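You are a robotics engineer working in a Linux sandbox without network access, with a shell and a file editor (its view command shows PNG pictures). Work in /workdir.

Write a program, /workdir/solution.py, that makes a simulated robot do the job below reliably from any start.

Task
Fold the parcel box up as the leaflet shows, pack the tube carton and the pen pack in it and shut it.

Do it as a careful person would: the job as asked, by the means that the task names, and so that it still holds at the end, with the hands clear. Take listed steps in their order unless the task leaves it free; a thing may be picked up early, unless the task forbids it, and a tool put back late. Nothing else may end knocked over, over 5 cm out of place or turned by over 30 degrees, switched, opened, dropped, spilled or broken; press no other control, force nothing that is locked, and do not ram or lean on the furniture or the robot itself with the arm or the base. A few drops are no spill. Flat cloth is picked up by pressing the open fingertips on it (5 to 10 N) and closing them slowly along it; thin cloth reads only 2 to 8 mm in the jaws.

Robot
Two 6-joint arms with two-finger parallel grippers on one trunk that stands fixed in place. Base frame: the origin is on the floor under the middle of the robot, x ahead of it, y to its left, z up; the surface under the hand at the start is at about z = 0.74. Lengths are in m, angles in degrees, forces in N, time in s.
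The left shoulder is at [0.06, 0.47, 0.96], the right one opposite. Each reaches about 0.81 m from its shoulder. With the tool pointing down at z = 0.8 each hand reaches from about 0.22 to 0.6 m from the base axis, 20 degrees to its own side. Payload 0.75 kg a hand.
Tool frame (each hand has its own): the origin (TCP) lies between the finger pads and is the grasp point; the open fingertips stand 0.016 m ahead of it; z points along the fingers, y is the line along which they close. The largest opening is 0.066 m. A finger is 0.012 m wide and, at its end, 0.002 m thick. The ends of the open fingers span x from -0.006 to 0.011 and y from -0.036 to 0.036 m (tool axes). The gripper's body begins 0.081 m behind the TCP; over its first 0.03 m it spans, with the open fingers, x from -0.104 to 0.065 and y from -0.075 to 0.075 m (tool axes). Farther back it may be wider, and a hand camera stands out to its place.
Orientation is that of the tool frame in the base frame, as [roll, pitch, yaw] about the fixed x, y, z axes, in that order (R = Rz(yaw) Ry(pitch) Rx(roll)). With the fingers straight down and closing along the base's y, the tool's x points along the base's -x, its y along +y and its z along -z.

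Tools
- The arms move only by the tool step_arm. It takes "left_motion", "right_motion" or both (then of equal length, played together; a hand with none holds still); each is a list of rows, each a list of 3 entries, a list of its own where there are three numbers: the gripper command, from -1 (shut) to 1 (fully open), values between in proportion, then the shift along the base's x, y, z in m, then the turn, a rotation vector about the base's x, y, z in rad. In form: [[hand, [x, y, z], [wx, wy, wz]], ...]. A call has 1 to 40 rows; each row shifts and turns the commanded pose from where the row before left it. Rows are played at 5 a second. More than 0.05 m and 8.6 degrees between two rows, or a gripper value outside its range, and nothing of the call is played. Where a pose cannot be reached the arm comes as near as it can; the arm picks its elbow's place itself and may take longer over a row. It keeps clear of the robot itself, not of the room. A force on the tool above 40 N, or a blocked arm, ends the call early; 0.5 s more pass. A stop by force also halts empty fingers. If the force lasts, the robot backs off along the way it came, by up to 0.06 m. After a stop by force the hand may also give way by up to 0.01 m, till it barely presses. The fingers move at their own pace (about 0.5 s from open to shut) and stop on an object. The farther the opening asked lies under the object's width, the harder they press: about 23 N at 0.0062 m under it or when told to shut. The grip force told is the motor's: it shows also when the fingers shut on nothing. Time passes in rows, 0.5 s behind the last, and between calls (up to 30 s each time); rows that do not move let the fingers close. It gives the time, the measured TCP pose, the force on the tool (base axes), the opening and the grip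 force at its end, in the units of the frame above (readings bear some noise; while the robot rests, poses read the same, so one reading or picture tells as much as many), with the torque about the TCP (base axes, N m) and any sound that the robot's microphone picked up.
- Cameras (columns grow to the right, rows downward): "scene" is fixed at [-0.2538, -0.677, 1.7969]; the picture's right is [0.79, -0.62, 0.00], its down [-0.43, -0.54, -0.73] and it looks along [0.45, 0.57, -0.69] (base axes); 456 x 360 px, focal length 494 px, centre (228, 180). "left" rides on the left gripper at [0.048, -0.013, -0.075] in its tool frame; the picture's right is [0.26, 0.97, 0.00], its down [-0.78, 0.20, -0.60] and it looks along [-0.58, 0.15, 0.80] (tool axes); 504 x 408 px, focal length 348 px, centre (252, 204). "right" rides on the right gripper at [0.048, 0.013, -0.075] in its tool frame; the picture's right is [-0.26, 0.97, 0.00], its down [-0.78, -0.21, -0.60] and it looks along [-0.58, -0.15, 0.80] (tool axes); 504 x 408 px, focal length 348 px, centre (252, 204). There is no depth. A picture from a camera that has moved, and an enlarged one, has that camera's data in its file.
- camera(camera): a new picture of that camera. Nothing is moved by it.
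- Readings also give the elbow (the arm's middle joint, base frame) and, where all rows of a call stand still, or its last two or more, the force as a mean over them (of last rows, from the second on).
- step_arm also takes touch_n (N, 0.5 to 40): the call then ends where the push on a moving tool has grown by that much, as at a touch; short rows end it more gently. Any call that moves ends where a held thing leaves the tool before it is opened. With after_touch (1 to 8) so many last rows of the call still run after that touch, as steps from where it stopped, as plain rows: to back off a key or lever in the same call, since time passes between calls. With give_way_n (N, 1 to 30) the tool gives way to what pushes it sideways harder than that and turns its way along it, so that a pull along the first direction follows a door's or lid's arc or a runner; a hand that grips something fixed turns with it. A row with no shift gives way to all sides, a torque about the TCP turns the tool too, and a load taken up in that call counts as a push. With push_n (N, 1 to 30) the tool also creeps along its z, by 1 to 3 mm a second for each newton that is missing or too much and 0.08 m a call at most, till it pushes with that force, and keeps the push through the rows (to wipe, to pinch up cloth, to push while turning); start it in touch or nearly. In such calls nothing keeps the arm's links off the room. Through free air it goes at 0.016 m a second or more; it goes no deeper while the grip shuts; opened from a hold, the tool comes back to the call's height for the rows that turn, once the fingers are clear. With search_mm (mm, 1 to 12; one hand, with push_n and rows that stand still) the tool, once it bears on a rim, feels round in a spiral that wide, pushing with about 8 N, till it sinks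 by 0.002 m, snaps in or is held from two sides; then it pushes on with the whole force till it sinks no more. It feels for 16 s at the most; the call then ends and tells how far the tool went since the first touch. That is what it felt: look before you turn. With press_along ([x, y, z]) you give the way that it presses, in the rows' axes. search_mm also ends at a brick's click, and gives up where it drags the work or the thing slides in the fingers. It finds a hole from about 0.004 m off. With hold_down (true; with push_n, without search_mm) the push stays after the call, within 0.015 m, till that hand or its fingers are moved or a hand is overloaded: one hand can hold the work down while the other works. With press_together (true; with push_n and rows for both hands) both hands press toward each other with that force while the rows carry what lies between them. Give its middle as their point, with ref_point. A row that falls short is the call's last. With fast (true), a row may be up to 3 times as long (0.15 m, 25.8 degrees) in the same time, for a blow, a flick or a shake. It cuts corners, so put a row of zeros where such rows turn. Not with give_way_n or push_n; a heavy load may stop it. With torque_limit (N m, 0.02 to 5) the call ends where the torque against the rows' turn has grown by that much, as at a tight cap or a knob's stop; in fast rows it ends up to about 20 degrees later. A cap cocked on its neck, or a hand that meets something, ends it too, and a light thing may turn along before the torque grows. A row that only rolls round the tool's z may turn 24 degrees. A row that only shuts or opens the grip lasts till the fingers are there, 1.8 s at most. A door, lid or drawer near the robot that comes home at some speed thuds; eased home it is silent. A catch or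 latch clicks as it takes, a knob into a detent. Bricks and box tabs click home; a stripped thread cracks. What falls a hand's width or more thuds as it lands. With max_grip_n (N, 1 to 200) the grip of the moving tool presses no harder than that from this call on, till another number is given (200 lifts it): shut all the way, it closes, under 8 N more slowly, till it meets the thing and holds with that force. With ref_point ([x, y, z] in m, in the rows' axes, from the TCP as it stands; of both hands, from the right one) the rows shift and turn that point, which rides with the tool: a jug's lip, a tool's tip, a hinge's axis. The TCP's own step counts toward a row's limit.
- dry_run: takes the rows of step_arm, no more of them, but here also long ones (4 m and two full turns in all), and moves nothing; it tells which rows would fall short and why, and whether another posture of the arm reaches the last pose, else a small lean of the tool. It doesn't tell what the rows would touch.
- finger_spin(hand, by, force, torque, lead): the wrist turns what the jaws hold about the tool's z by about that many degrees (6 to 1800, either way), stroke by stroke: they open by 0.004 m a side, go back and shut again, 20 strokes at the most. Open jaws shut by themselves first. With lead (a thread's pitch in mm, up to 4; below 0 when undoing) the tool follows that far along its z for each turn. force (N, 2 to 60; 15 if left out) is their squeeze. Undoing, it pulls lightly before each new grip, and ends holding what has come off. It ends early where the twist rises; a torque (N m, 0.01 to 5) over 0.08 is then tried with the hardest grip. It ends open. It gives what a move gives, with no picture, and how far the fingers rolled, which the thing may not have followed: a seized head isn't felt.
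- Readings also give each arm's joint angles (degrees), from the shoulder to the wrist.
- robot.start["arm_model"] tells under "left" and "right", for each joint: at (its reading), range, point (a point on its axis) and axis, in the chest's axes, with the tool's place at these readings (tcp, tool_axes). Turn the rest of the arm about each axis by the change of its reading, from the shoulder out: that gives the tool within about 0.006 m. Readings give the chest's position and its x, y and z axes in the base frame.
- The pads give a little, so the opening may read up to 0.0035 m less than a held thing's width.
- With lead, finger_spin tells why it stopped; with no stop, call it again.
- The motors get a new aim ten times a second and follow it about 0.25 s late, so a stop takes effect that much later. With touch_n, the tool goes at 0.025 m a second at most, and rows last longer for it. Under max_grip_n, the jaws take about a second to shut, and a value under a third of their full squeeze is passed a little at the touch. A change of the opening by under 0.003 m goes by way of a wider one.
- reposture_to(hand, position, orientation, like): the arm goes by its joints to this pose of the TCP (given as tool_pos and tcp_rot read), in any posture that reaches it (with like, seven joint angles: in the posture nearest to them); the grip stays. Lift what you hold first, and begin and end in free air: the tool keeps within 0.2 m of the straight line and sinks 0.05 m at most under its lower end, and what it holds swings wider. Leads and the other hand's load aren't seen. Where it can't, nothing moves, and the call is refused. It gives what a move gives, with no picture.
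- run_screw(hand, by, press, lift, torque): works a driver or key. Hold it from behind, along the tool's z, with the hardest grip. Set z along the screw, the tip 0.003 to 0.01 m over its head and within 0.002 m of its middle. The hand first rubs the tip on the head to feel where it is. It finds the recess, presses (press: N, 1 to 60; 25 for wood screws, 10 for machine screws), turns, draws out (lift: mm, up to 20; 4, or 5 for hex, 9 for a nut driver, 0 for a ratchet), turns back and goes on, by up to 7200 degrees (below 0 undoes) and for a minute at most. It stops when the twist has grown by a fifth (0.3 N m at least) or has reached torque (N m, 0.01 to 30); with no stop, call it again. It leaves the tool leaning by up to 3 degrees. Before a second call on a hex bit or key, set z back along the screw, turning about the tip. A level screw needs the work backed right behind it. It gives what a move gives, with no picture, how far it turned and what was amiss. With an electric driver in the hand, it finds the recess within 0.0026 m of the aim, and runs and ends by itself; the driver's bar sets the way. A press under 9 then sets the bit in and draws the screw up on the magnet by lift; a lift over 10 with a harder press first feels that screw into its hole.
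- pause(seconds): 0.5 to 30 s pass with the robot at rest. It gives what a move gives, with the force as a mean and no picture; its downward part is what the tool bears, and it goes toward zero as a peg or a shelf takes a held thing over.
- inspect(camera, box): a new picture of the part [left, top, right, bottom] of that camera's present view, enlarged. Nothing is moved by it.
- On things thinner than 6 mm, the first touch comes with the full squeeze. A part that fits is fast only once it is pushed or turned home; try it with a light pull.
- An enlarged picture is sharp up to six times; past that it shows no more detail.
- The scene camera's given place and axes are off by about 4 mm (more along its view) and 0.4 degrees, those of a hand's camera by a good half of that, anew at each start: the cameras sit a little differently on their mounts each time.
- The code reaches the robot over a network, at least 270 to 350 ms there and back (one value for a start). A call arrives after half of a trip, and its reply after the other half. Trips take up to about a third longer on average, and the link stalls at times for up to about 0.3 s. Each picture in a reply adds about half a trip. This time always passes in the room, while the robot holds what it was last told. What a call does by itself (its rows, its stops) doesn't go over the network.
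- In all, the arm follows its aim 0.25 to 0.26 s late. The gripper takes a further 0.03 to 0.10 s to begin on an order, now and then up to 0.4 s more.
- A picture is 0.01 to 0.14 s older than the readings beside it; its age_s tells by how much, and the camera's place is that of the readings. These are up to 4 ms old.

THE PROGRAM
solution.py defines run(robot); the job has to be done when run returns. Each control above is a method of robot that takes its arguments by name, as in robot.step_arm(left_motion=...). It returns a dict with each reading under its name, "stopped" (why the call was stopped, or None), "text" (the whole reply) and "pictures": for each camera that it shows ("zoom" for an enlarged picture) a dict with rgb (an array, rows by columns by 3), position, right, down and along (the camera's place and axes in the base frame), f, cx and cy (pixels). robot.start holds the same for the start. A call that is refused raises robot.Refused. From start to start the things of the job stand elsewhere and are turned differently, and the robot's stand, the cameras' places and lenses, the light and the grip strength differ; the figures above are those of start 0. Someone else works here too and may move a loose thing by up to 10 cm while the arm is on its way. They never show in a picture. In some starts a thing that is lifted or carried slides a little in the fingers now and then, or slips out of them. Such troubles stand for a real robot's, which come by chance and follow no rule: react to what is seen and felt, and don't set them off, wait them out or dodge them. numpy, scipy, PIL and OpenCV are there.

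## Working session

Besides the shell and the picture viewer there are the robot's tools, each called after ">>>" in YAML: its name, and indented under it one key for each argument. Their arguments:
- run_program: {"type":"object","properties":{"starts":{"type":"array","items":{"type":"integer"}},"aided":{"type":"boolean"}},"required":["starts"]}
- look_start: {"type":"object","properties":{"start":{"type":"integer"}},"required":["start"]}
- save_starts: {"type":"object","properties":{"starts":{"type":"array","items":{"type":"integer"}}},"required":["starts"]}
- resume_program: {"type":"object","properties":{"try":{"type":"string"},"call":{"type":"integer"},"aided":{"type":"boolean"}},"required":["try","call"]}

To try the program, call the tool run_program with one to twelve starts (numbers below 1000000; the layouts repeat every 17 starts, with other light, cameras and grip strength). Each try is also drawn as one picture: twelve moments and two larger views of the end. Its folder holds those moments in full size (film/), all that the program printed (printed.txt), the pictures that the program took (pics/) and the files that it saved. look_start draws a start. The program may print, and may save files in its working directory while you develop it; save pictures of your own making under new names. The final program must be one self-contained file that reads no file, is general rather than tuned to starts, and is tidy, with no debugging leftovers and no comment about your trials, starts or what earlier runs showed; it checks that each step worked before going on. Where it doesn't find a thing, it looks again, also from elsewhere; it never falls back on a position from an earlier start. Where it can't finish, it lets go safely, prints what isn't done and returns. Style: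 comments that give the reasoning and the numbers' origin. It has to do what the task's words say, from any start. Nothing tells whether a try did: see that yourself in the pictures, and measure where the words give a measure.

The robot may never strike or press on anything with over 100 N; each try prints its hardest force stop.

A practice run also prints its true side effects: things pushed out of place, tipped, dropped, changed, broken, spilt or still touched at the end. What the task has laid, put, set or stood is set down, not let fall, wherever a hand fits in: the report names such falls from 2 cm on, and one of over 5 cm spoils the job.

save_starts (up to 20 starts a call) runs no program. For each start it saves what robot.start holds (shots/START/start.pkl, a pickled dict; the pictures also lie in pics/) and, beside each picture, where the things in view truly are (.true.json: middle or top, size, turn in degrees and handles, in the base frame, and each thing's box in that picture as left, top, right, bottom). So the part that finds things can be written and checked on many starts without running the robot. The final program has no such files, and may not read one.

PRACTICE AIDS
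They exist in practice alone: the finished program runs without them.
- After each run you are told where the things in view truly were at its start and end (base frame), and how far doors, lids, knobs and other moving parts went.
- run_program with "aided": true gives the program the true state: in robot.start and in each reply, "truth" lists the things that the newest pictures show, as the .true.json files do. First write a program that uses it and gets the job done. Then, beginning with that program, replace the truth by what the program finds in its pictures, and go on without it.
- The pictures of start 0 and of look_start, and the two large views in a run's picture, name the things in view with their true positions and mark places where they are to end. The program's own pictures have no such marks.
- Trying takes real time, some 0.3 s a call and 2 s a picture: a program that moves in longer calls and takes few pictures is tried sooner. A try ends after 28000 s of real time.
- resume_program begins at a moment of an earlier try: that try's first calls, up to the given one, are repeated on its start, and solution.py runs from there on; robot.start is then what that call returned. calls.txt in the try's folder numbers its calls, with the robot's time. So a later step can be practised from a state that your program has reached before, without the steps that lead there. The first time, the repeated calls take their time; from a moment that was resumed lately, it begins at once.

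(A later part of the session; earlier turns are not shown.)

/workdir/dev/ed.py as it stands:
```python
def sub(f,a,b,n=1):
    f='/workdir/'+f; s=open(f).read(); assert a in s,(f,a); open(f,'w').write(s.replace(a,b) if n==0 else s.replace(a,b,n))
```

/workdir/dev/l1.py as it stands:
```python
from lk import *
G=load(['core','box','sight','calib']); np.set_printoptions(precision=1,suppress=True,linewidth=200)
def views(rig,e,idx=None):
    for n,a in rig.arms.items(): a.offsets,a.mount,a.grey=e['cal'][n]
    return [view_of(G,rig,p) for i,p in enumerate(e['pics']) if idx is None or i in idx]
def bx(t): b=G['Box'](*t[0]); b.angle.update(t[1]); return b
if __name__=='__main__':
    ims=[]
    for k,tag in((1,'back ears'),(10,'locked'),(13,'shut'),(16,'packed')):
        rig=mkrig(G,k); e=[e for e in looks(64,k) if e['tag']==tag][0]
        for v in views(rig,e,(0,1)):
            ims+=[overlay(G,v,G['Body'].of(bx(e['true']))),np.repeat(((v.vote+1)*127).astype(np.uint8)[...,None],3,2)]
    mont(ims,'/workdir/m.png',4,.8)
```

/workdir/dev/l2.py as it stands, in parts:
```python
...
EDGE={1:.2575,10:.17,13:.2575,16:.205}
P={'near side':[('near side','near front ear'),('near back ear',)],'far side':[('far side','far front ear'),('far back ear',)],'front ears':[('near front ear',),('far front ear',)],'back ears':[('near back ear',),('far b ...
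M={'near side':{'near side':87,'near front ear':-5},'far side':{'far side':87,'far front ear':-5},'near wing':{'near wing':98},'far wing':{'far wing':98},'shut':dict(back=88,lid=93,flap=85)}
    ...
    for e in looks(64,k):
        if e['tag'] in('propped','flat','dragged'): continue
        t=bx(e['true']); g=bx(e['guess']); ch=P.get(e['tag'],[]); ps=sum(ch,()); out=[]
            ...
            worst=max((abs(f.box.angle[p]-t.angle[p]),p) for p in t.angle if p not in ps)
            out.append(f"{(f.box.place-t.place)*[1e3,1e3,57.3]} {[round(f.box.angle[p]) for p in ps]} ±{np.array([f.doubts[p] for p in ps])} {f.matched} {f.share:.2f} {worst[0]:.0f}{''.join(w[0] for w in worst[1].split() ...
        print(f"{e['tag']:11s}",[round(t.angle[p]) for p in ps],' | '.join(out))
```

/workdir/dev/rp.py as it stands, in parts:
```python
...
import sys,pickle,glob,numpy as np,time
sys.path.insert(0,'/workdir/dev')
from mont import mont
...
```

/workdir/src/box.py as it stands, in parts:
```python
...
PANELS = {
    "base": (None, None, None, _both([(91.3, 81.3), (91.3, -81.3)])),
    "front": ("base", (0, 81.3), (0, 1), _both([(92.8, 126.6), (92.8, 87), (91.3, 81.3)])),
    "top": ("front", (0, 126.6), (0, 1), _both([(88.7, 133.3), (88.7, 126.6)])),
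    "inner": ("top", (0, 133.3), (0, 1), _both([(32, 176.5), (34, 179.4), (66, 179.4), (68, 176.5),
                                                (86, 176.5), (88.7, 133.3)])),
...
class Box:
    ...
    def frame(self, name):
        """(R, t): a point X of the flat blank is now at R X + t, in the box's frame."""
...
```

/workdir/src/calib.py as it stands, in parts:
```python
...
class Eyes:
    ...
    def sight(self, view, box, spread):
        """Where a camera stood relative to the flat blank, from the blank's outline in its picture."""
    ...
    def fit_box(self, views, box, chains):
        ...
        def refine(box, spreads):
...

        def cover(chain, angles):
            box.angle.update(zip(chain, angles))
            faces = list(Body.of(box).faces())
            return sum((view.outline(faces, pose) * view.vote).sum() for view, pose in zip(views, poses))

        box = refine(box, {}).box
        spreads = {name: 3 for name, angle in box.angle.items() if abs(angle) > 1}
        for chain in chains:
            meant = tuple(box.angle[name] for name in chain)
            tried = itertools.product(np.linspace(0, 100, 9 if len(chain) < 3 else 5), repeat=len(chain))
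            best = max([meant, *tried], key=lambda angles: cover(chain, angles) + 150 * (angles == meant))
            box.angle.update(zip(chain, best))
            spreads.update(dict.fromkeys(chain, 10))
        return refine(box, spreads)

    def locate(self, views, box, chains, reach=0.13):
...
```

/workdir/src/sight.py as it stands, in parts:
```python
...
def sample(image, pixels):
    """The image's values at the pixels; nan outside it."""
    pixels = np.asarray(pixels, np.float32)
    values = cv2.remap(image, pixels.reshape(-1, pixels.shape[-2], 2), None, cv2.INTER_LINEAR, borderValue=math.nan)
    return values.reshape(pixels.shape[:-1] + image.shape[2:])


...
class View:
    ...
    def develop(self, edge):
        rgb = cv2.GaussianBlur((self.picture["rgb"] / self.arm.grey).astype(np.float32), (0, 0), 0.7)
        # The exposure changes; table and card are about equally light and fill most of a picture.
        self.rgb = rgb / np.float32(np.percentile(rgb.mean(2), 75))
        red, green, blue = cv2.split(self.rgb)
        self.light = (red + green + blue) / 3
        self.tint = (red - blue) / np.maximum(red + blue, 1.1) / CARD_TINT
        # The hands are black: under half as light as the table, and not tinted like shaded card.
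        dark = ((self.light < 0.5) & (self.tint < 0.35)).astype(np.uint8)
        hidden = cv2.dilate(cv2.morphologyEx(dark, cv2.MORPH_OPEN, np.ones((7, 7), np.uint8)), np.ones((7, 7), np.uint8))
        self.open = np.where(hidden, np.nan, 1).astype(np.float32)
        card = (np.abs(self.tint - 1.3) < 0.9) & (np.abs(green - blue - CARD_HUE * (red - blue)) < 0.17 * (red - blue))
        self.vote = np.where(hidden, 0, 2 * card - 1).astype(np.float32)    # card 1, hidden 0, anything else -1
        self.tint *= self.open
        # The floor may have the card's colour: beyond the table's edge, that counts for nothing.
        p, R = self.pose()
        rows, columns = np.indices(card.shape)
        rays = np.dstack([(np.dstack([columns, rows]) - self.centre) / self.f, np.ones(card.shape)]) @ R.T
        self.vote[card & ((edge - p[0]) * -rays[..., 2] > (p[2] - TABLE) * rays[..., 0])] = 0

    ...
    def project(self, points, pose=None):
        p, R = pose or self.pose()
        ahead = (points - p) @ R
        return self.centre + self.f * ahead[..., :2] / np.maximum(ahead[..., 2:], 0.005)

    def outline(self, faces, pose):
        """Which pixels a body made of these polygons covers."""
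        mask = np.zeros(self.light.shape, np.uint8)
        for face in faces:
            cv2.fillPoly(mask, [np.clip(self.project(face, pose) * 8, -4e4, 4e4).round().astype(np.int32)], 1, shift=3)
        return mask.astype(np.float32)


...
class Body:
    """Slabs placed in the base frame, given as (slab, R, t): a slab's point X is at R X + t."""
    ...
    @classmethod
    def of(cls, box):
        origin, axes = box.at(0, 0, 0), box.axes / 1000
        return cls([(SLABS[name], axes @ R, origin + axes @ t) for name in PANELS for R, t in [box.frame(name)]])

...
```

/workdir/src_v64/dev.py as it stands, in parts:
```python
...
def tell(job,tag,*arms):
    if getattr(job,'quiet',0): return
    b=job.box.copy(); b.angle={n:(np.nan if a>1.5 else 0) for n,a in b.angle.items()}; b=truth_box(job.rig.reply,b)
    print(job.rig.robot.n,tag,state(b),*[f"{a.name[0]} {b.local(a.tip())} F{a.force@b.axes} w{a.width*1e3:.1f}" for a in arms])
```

View /workdir/m.png

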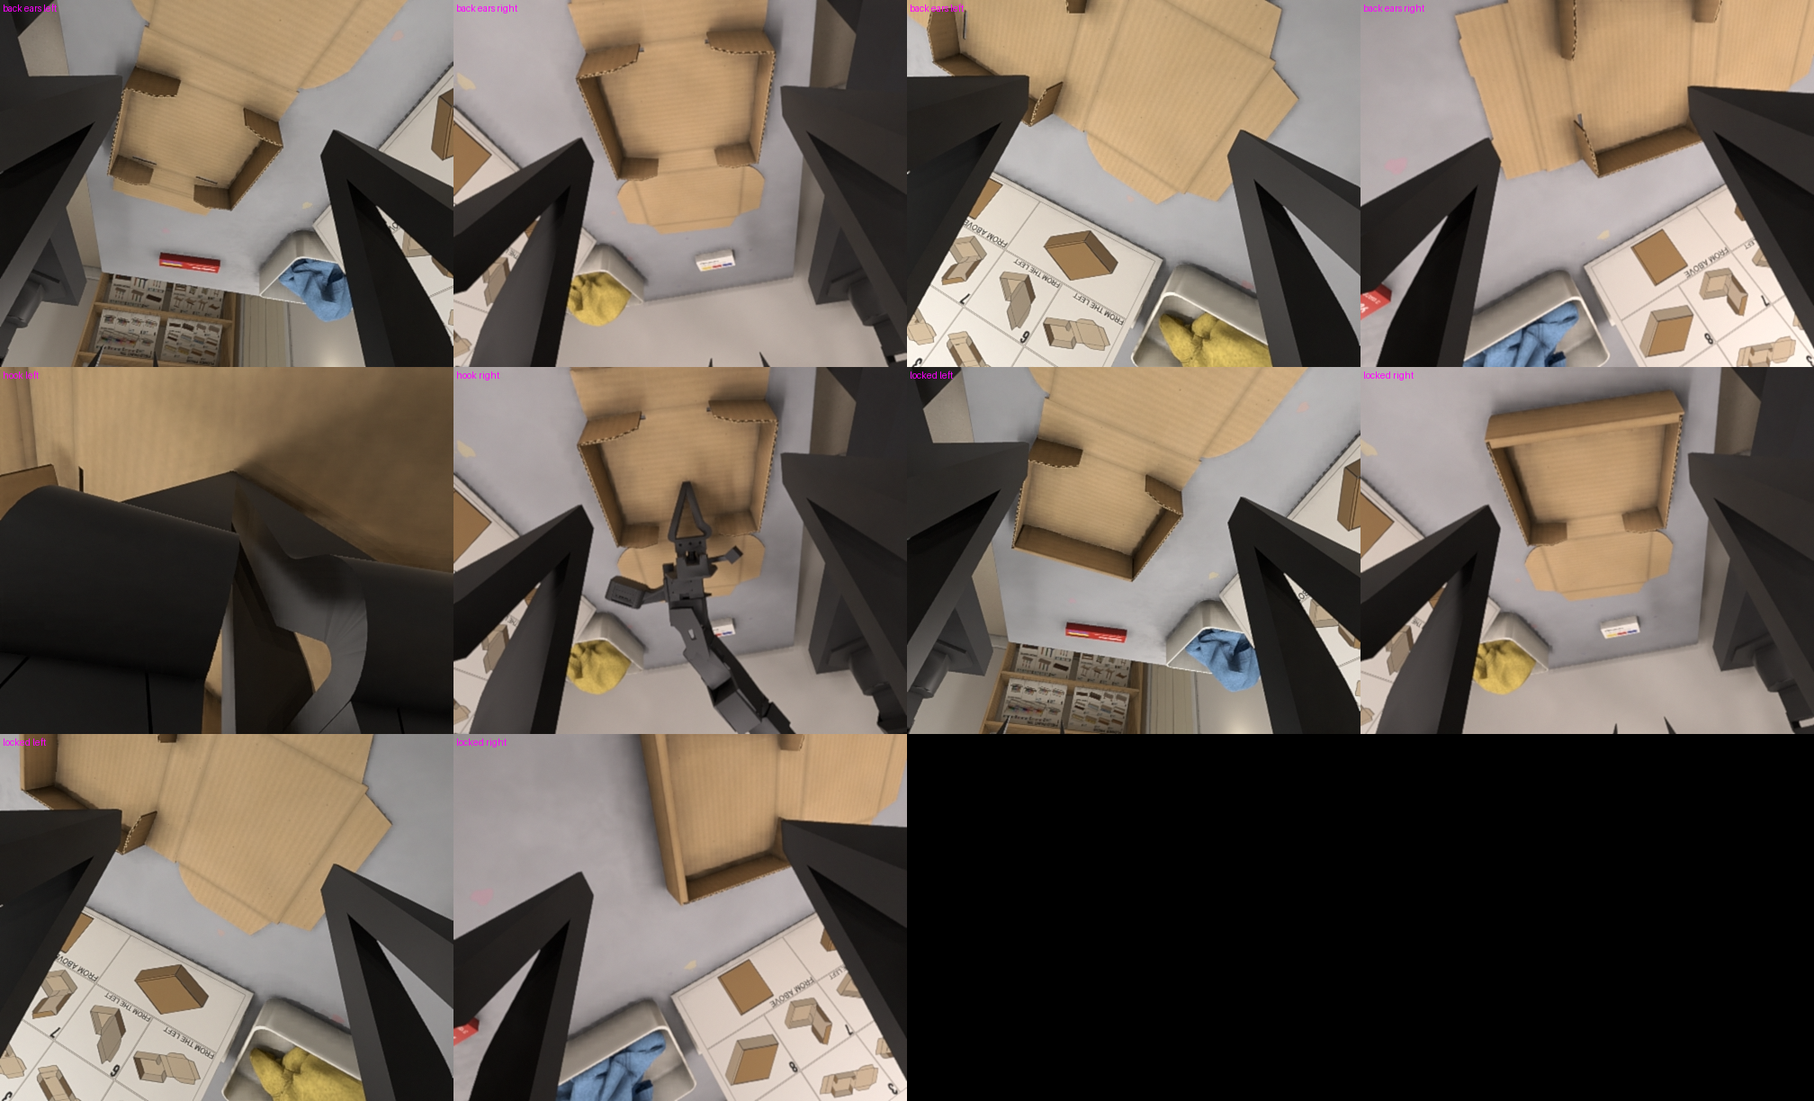

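```bash
cd /workdir; python3 - <<'E'
import sys; sys.path.insert(0,'/workdir/dev')
from ed import sub
sub('src/sight.py','''        self.tint *= self.open
''','''        self.tint *= self.open
        # Cut edges are dark and standing panels shaded: that shows them against the card behind them.
        contrast = cv2.morphologyEx(self.light, cv2.MORPH_GRADIENT, np.ones((5, 5), np.uint8))
        self.contrast = np.clip(contrast / 0.3, 0, 1) * self.open
''')
sub('src/calib.py','''        def cover(chain, angles):
            box.angle.update(zip(chain, angles))
            faces = list(Body.of(box).faces())
            return sum((view.outline(faces, pose) * view.vote).sum() for view, pose in zip(views, poses))

        box = refine(box, {}).box
        spreads = {name: 3 for name, angle in box.angle.items() if abs(angle) > 1}
        for chain in chains:
            meant = tuple(box.angle[name] for name in chain)
            tried = itertools.product(np.linspace(0, 100, 9 if len(chain) < 3 else 5), repeat=len(chain))
            best = max([meant, *tried], key=lambda angles: cover(chain, angles) + 150 * (angles == meant))
            box.angle.update(zip(chain, best))
            spreads.update(dict.fromkeys(chain, 10))
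        return refine(box, spreads)
''','''        def choose(chain, tried, weight):
            """Take the angles at which the box covers the most card and the panels' cut edges show most."""
            def score(angles):
                box.angle.update(zip(chain, angles))
                faces, edges = list(Body.of(box).faces()), Body.of(box, chain)
                edges = edges.edges[:, edges.cut, 0].mean(0)
                return sum((view.outline(faces, pose) * view.vote).sum()
                           + weight * np.nansum(sample(view.contrast, view.project(edges, pose)))
                           for view, pose in zip(views, poses))

            meant = tuple(box.angle[name] for name in chain)
            box.angle.update(zip(chain, max([meant, *tried], key=lambda angles: score(angles) + 150 * (angles == meant))))

        box = refine(box, {}).box
        spreads = {name: 3 for name, angle in box.angle.items() if abs(angle) > 1}
        for chain in chains:
            if len(chain) > 1:
                choose(chain, itertools.product(np.linspace(0, 100, 9 if len(chain) == 2 else 5), repeat=len(chain)), 0)
            for name in chain:
                choose((name,), np.c_[-20:111:4].tolist(), WEIGHT)
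                spreads[name] = 6
        return refine(box, spreads)
''')
sub('src/calib.py','SURE = ','WEIGHT = 30\nSURE = ')
sub('src/sight.py','def of(cls, box):','def of(cls, box, panels=PANELS):')
sub('src/sight.py','for name in PANELS for R, t in [box.frame(name)]','for name in panels for R, t in [box.frame(name)]')
sub('dev/l2.py',"'shut':[('back','lid')]","'shut':[('back','lid'),('flap',)]")
sub('dev/l2.py',"f\"{(f.box.place-t.place)*[1e3,1e3,57.3]} {[round(f.box.angle[p]) for p in ps]} ±{np.array([f.doubts[p] for p in ps])} {f.matched} {f.share:.2f} {worst[0]:.0f}{''.join(w[0] for w in worst[1].split())} {time.time()-t0:.1f}s\"","f\"{[round(f.box.angle[p]) for p in ps]} ±{np.array([f.doubts[p] for p in ps])} {f.share:.2f}\"")
sub('dev/l2.py',"in('propped','flat','dragged')","in('propped','flat','dragged','slid','packed')")
E
cd dev; (python3 l2.py "[1,10,16]" bad > /tmp/o1 2>&1 &  python3 l2.py "[1,13,16]" > /tmp/o2 2>&1; wait); cut -c1-190 /tmp/o1 /tmp/o2
```

```text
start 1
near side   [89, -5, -19] [86, 92, -19] ±[0.8 6.  1.1] 0.93 | [86, -5, -19] ±[0.7 1.1 1. ] 0.95
far side    [82, -5, -1] [80, -7, 1] ±[1.  1.2 1.3] 0.94 | [82, -6, 0] ±[0.7 0.9 1.1] 0.94
front ears  [83, 82] [80, 81] ±[5.9 5.4] 0.95 | [80, 85] ±[5.9 3.8] 0.95
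back ears   [82, 81] [84, 84] ±[6.  5.9] 0.96 | [84, 84] ±[6.  5.9] 0.94
hook        [53] [48] ±[3.6] 0.96 | [48] ±[3.6] 0.96
locked      [89, 80, 99] [100, 1, 51] ±[1.  5.4 5.3] 0.92 | [100, 0, 100] ±[0.9 5.7 5.9] 0.93
back bent   [8] [8] ±[0.2] 0.96 | [8] ±[0.2] 0.96
near wing   [18] [-6] ±[5.2] 0.87 | [-6] ±[5.2] 0.90
far wing    [102] [100] ±[1.2] 0.99 | [100] ±[0.9] 0.96
flap        [64] [38] ±[4.7] 0.95 | [63] ±[1.2] 0.93
back up     [38, 8] [28, 21] ±[2.7 3.4] 0.81 | [30, 19] ±[2.  2.6] 0.85
shut        [51, 45, 65] [75, 0, 15] ±[2.3 3.1 5.7] 0.48 | [75, 0, 15] ±[2.  2.8 5.7] 0.52
start 10
near side   [88, -5, -16] [86, -5, -16] ±[0.6 1.6 1. ] 0.99 | [86, -4, -16] ±[0.6 1.1 1.1] 0.99
far side    [81, -6, -1] [80, -6, -2] ±[0.8 1.1 1.3] 1.00 | [80, -7, -2] ±[0.6 0.8 1. ] 1.00
front ears  [83, 83] [80, 84] ±[5.9 5.3] 0.99 | [80, 85] ±[5.9 3.6] 0.99
back ears   [82, 82] [84, 80] ±[6.  5.9] 0.99 | [84, 80] ±[6.  5.9] 0.99
hook        [51] [47] ±[3.] 0.99 | [47] ±[3.] 0.99
locked      [90, 76, 102] [100, 2, 50] ±[1.  5.3 5.1] 0.93 | [99, 0, 100] ±[1.  5.8 6. ] 0.94
back bent   [8] [8] ±[0.2] 0.98 | [8] ±[0.2] 0.98
near wing   [77] [74] ±[1.5] 0.99 | [74] ±[1.4] 0.99
start 16
near side   [88, -5, -17] [86, -4, -16] ±[0.6 1.6 1. ] 0.99 | [86, -5, -16] ±[0.5 1.2 1. ] 0.98
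far side    [83, -8, 0] [82, -9, -1] ±[0.9 1.2 1.3] 0.99 | [82, -9, -1] ±[0.6 1.  1.1] 0.99
front ears  [83, 83] [84, 85] ±[6. 5.] 0.97 | [84, 85] ±[5.9 3.8] 0.99
back ears   [83, 82] [80, 80] ±[6. 6.] 0.97 | [80, 84] ±[6. 6.] 0.99
hook        [53] [3] ±[6.] 0.99 | [3] ±[6.] 0.99
locked      [90, 79, 100] [100, 1, 49] ±[1.  5.4 5.3] 0.92 | [100, 0, 48] ±[0.9 5.3 5.2] 0.90
back bent   [8] [8] ±[0.2] 0.98 | [8] ±[0.2] 0.99
near wing   [78] [76] ±[1.3] 0.98 | [76] ±[1.3] 0.99
far wing    [102] [100] ±[1.2] 0.97 | [100] ±[0.9] 0.99
flap        [68] [35] ±[5.2] 0.98 | [66] ±[0.9] 0.99
back up     [39, 7] [31, 17] ±[1.8 2.4] 0.94 | [33, 15] ±[1.7 2.1] 0.93
start 1
near side   [89, -5, -19] [86, -4, -19] ±[0.8 1.7 1.1] 0.96 | [86, -5, -19] ±[0.7 0.8 1. ] 0.95
far side    [82, -5, -1] [82, -7, 0] ±[1.  1.2 1.3] 0.93 | [82, -6, 0] ±[0.7 0.8 1. ] 0.95
front ears  [83, 82] [85, 85] ±[5.9 5.3] 0.95 | [85, 85] ±[6.  3.8] 0.95
back ears   [82, 81] [85, 85] ±[6.  5.9] 0.96 | [85, 85] ±[6.  5.9] 0.94
hook        [53] [48] ±[3.6] 0.96 | [48] ±[3.6] 0.96
locked      [89, 80, 99] [90, 90, 68] ±[1.1 6.  6. ] 0.98 | [90, 90, 68] ±[0.9 6.  6. ] 0.95
back bent   [8] [8] ±[0.2] 0.96 | [8] ±[0.2] 0.95
near wing   [18] [-2] ±[4.9] 0.89 | [-6] ±[5.3] 0.90
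far wing    [102] [100] ±[1.2] 0.99 | [100] ±[0.9] 0.96
flap        [64] [69] ±[5.3] 0.94 | [63] ±[1.1] 0.93
back up     [38, 8] [29, 20] ±[2.4 3. ] 0.82 | [30, 19] ±[2.  2.5] 0.85
shut        [51, 45, 65] [56, 41, 72] ±[1.5 1.4 2. ] 0.88 | [55, 42, 70] ±[1.2 1.2 1.7] 0.88
start 13
near side   [87, -5, -13] [85, -5, -14] ±[0.7 1.5 1.3] 0.99 | [85, -4, -14] ±[0.7 1.  1.2] 0.99
far side    [82, -8, -1] [81, -9, -1] ±[0.8 1.1 1.2] 1.00 | [81, -9, -1] ±[0.6 0.8 1. ] 0.98
front ears  [83, 83] [85, 85] ±[6.  5.3] 0.96 | [85, 86] ±[6.  3.7] 0.97
back ears   [82, 82] [85, 85] ±[6.  5.9] 0.96 | [85, 85] ±[6.  5.9] 0.96
hook        [53] [49] ±[3.1] 0.97 | [49] ±[3.1] 0.97
locked      [89, 80, 99] [89, 90, 68] ±[1.1 6.  6. ] 0.98 | [90, 90, 84] ±[0.9 6.  6. ] 0.97
back bent   [8] [8] ±[0.2] 0.98 | [8] ±[0.2] 0.99
near wing   [11] [-1] ±[4.7] 0.92 | [-1] ±[4.6] 0.94
far wing    [102] [100] ±[1.2] 0.98 | [100] ±[0.9] 0.99
flap        [66] [69] ±[5.3] 0.99 | [65] ±[0.9] 0.98
back up     [38, 8] [28, 21] ±[2.6 3.3] 0.78 | [30, 18] ±[2.  2.5] 0.84
shut        [51, 45, 67] [51, 46, 67] ±[0.6 0.6 1.1] 0.98 | [51, 45, 67] ±[0.6 0.6 1.1] 0.97
start 16
near side   [88, -5, -17] [86, -4, -16] ±[0.6 1.4 1. ] 0.99 | [86, -5, -16] ±[0.5 1.2 1. ] 0.98
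far side    [83, -8, 0] [83, -8, -1] ±[0.8 1.2 1.3] 0.99 | [83, -9, -1] ±[0.6 0.9 1.1] 0.99
front ears  [83, 83] [85, 86] ±[6.  5.4] 0.97 | [85, 85] ±[5.9 3.4] 0.99
back ears   [83, 82] [85, 85] ±[6. 6.] 0.97 | [85, 85] ±[6. 6.] 0.99
hook        [53] [52] ±[5.6] 0.99 | [52] ±[5.6] 0.99
locked      [90, 79, 100] [90, 90, 68] ±[1. 6. 6.] 0.99 | [90, 90, 68] ±[0.8 6.  6. ] 0.98
back bent   [8] [8] ±[0.2] 0.99 | [8] ±[0.2] 0.99
near wing   [78] [76] ±[1.3] 0.98 | [76] ±[1.3] 0.99
far wing    [102] [100] ±[1.2] 0.97 | [100] ±[0.9] 0.99
flap        [68] [69] ±[5.6] 0.98 | [66] ±[0.9] 0.99
back up     [39, 7] [31, 17] ±[1.8 2.4] 0.94 | [33, 15] ±[1.7 2.1] 0.93
```

```bash
cd /workdir; python3 - <<'E'
import sys; sys.path.insert(0,'/workdir/dev')
from ed import sub
sub('src/calib.py','''            if len(chain) > 1:
                choose(chain, itertools.product(np.linspace(0, 100, 9 if len(chain) == 2 else 5), repeat=len(chain)), 0)
            for name in chain:
                choose((name,), np.c_[-20:111:4].tolist(), WEIGHT)
                spreads[name] = 6
''','''            # A chain is tried in steps too coarse for the cut edges to tell.
            angles, weight = (np.arange(-20, 111, 4), 30) if len(chain) == 1 else (np.linspace(0, 90, 16 // 2 ** (len(chain) - 1)), 0)
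            choose(chain, itertools.product(angles, repeat=len(chain)), weight)
            spreads.update(dict.fromkeys(chain, 8))
''')
sub('src/calib.py','WEIGHT = 30\n','')
sub('dev/l2.py',"('near side','near front ear'),","('near side','near front ear'),('near front ear',),")
sub('dev/l2.py',"('far side','far front ear'),","('far side','far front ear'),('far front ear',),")
E
cd dev; (python3 l2.py "[1,10,16]" bad > /tmp/o1 2>&1 &  python3 l2.py "[1,13,16]" > /tmp/o2 2>&1; wait); cut -c1-190 /tmp/o1 /tmp/o2 | grep -vE "ears|bent|far wing"
```

```text
start 1
near side   [89, -5, -5, -19] [86, -5, -5, -19] ±[0.8 1.7 1.7 1.1] 0.96 | [87, -5, -5, -19] ±[0.7 1.  1.  1. ] 0.96
far side    [82, -5, -5, -1] [80, -7, -7, 1] ±[1.  1.2 1.2 1.3] 0.94 | [82, -6, -6, 0] ±[0.7 0.8 0.8 1. ] 0.95
hook        [53] [47] ±[3.9] 0.96 | [47] ±[3.9] 0.96
locked      [89, 80, 99] [89, 90, 0] ±[1.1 8.  8. ] 0.96 | [90, 90, 0] ±[0.9 7.9 8. ] 0.95
near wing   [18] [-4] ±[5.9] 0.89 | [-4] ±[6.] 0.92
flap        [64] [38] ±[5.4] 0.95 | [63] ±[1.1] 0.92
back up     [38, 8] [31, 18] ±[2.7 3.4] 0.83 | [35, 13] ±[1.3 1.7] 0.93
shut        [51, 45, 65] [65, 13, 32] ±[2.3 3.3 2.5] 0.53 | [65, 12, 32] ±[2.1 3.  2.4] 0.55
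start 10
near side   [88, -5, -5, -16] [86, -5, -5, -16] ±[0.6 1.7 1.7 1.1] 0.99 | [86, -4, -4, -16] ±[0.6 0.9 0.9 1.1] 0.99
far side    [81, -6, -6, -1] [80, -6, -6, -2] ±[0.8 1.1 1.1 1.3] 1.00 | [80, -7, -7, -2] ±[0.6 0.8 0.8 1. ] 1.00
hook        [51] [47] ±[3.2] 0.99 | [47] ±[3.2] 0.99
locked      [90, 76, 102] [89, 90, 0] ±[1.1 7.9 8. ] 1.00 | [90, 58, 30] ±[0.8 4.5 7.9] 0.99
near wing   [77] [74] ±[1.5] 0.99 | [74] ±[1.4] 0.99
start 16
near side   [88, -5, -5, -17] [86, -5, -5, -16] ±[0.6 1.4 1.4 1. ] 0.99 | [86, -5, -5, -17] ±[0.5 1.2 1.2 1. ] 0.98
far side    [83, -8, -8, 0] [82, -9, -9, -1] ±[0.9 1.2 1.2 1.4] 0.99 | [82, -9, -9, -1] ±[0.6 0.9 0.9 1.1] 0.99
hook        [53] [3] ±[8.] 0.99 | [3] ±[8.] 0.99
locked      [90, 79, 100] [90, 58, 30] ±[1.  4.8 7.9] 0.99 | [90, 58, 30] ±[0.8 4.4 7.9] 0.99
near wing   [78] [75] ±[1.3] 0.99 | [75] ±[1.2] 0.99
flap        [68] [34] ±[6.2] 0.98 | [66] ±[0.9] 0.99
back up     [39, 7] [16, 35] ±[3.9 4.8] 0.77 | [20, 30] ±[2.9 3.6] 0.77
start 1
near side   [89, -5, -5, -19] [86, -4, -4, -19] ±[0.7 1.7 1.7 1.1] 0.95 | [86, -5, -5, -19] ±[0.7 1.1 1.1 1. ] 0.95
far side    [82, -5, -5, -1] [82, -7, -7, 0] ±[1.  1.2 1.2 1.3] 0.93 | [82, -7, -7, 0] ±[0.7 0.8 0.8 1. ] 0.95
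hook        [53] [47] ±[3.9] 0.96 | [47] ±[3.9] 0.96
locked      [89, 80, 99] [89, 90, 90] ±[1.1 7.9 8. ] 0.98 | [90, 90, 90] ±[0.9 7.9 8. ] 0.95
near wing   [18] [0] ±[5.9] 0.89 | [-4] ±[6.] 0.92
flap        [64] [70] ±[6.5] 0.93 | [63] ±[1.2] 0.92
back up     [38, 8] [31, 18] ±[2.6 3.3] 0.84 | [35, 13] ±[1.3 1.7] 0.93
shut        [51, 45, 65] [55, 42, 71] ±[1.4 1.3 1.9] 0.90 | [55, 42, 71] ±[1.3 1.3 1.8] 0.88
start 13
near side   [87, -5, -5, -13] [85, -5, -5, -14] ±[0.7 1.6 1.6 1.3] 0.99 | [85, -4, -4, -13] ±[0.7 1.3 1.3 1.4] 0.99
far side    [82, -8, -8, -1] [81, -9, -9, -1] ±[0.8 1.1 1.1 1.2] 0.99 | [81, -9, -9, -1] ±[0.6 0.8 0.8 1. ] 0.98
hook        [53] [49] ±[3.5] 0.97 | [49] ±[3.5] 0.97
locked      [89, 80, 99] [89, 90, 90] ±[1.1 7.9 8. ] 0.98 | [90, 90, 90] ±[0.9 7.9 8. ] 0.97
near wing   [11] [0] ±[5.1] 0.93 | [0] ±[5.] 0.95
flap        [66] [70] ±[6.5] 0.99 | [65] ±[0.9] 0.98
back up     [38, 8] [16, 36] ±[3.5 4.3] 0.67 | [20, 31] ±[2.8 3.4] 0.75
shut        [51, 45, 67] [57, 40, 74] ±[1.9 1.7 2.4] 0.90 | [51, 45, 67] ±[0.7 0.7 1.2] 0.97
start 16
near side   [88, -5, -5, -17] [86, -4, -4, -16] ±[0.6 1.4 1.4 1. ] 0.99 | [86, -4, -4, -16] ±[0.5 1.4 1.4 1. ] 0.98
far side    [83, -8, -8, 0] [82, -9, -9, -1] ±[0.8 1.2 1.2 1.3] 0.99 | [83, -9, -9, -1] ±[0.6 1.1 1.1 1.1] 0.99
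hook        [53] [51] ±[7.2] 0.99 | [51] ±[7.2] 0.99
locked      [90, 79, 100] [90, 90, 90] ±[1.1 7.9 8. ] 0.99 | [90, 91, 90] ±[0.8 7.9 8. ] 0.98
near wing   [78] [75] ±[1.3] 0.99 | [75] ±[1.2] 0.99
flap        [68] [70] ±[7.] 0.98 | [66] ±[0.9] 0.99
back up     [39, 7] [17, 35] ±[4.  4.9] 0.76 | [21, 30] ±[3.1 3.8] 0.78
```

```bash
cd /workdir; ls; wc -l src/*.py; cat mk2.sh
```

```text
__pycache__
cal63.pkl
cal8.pkl
dev
m.png
m_scene.png
mk.sh
mk2.sh
pics
runs
shots
solution.py
src
src_v64
start0
   109 src/box.py
   204 src/calib.py
   369 src/core.py
    47 src/dev.py
   512 src/fold.py
   466 src/fold_v61.py
   134 src/job.py
   294 src/sight.py
    31 src/x1.py
  2166 total
#!/bin/bash
cd /workdir/src; cat $(for f in "$@"; do echo $f.py; done) > ../solution.py; cd ..; python3 -m py_compile solution.py
```

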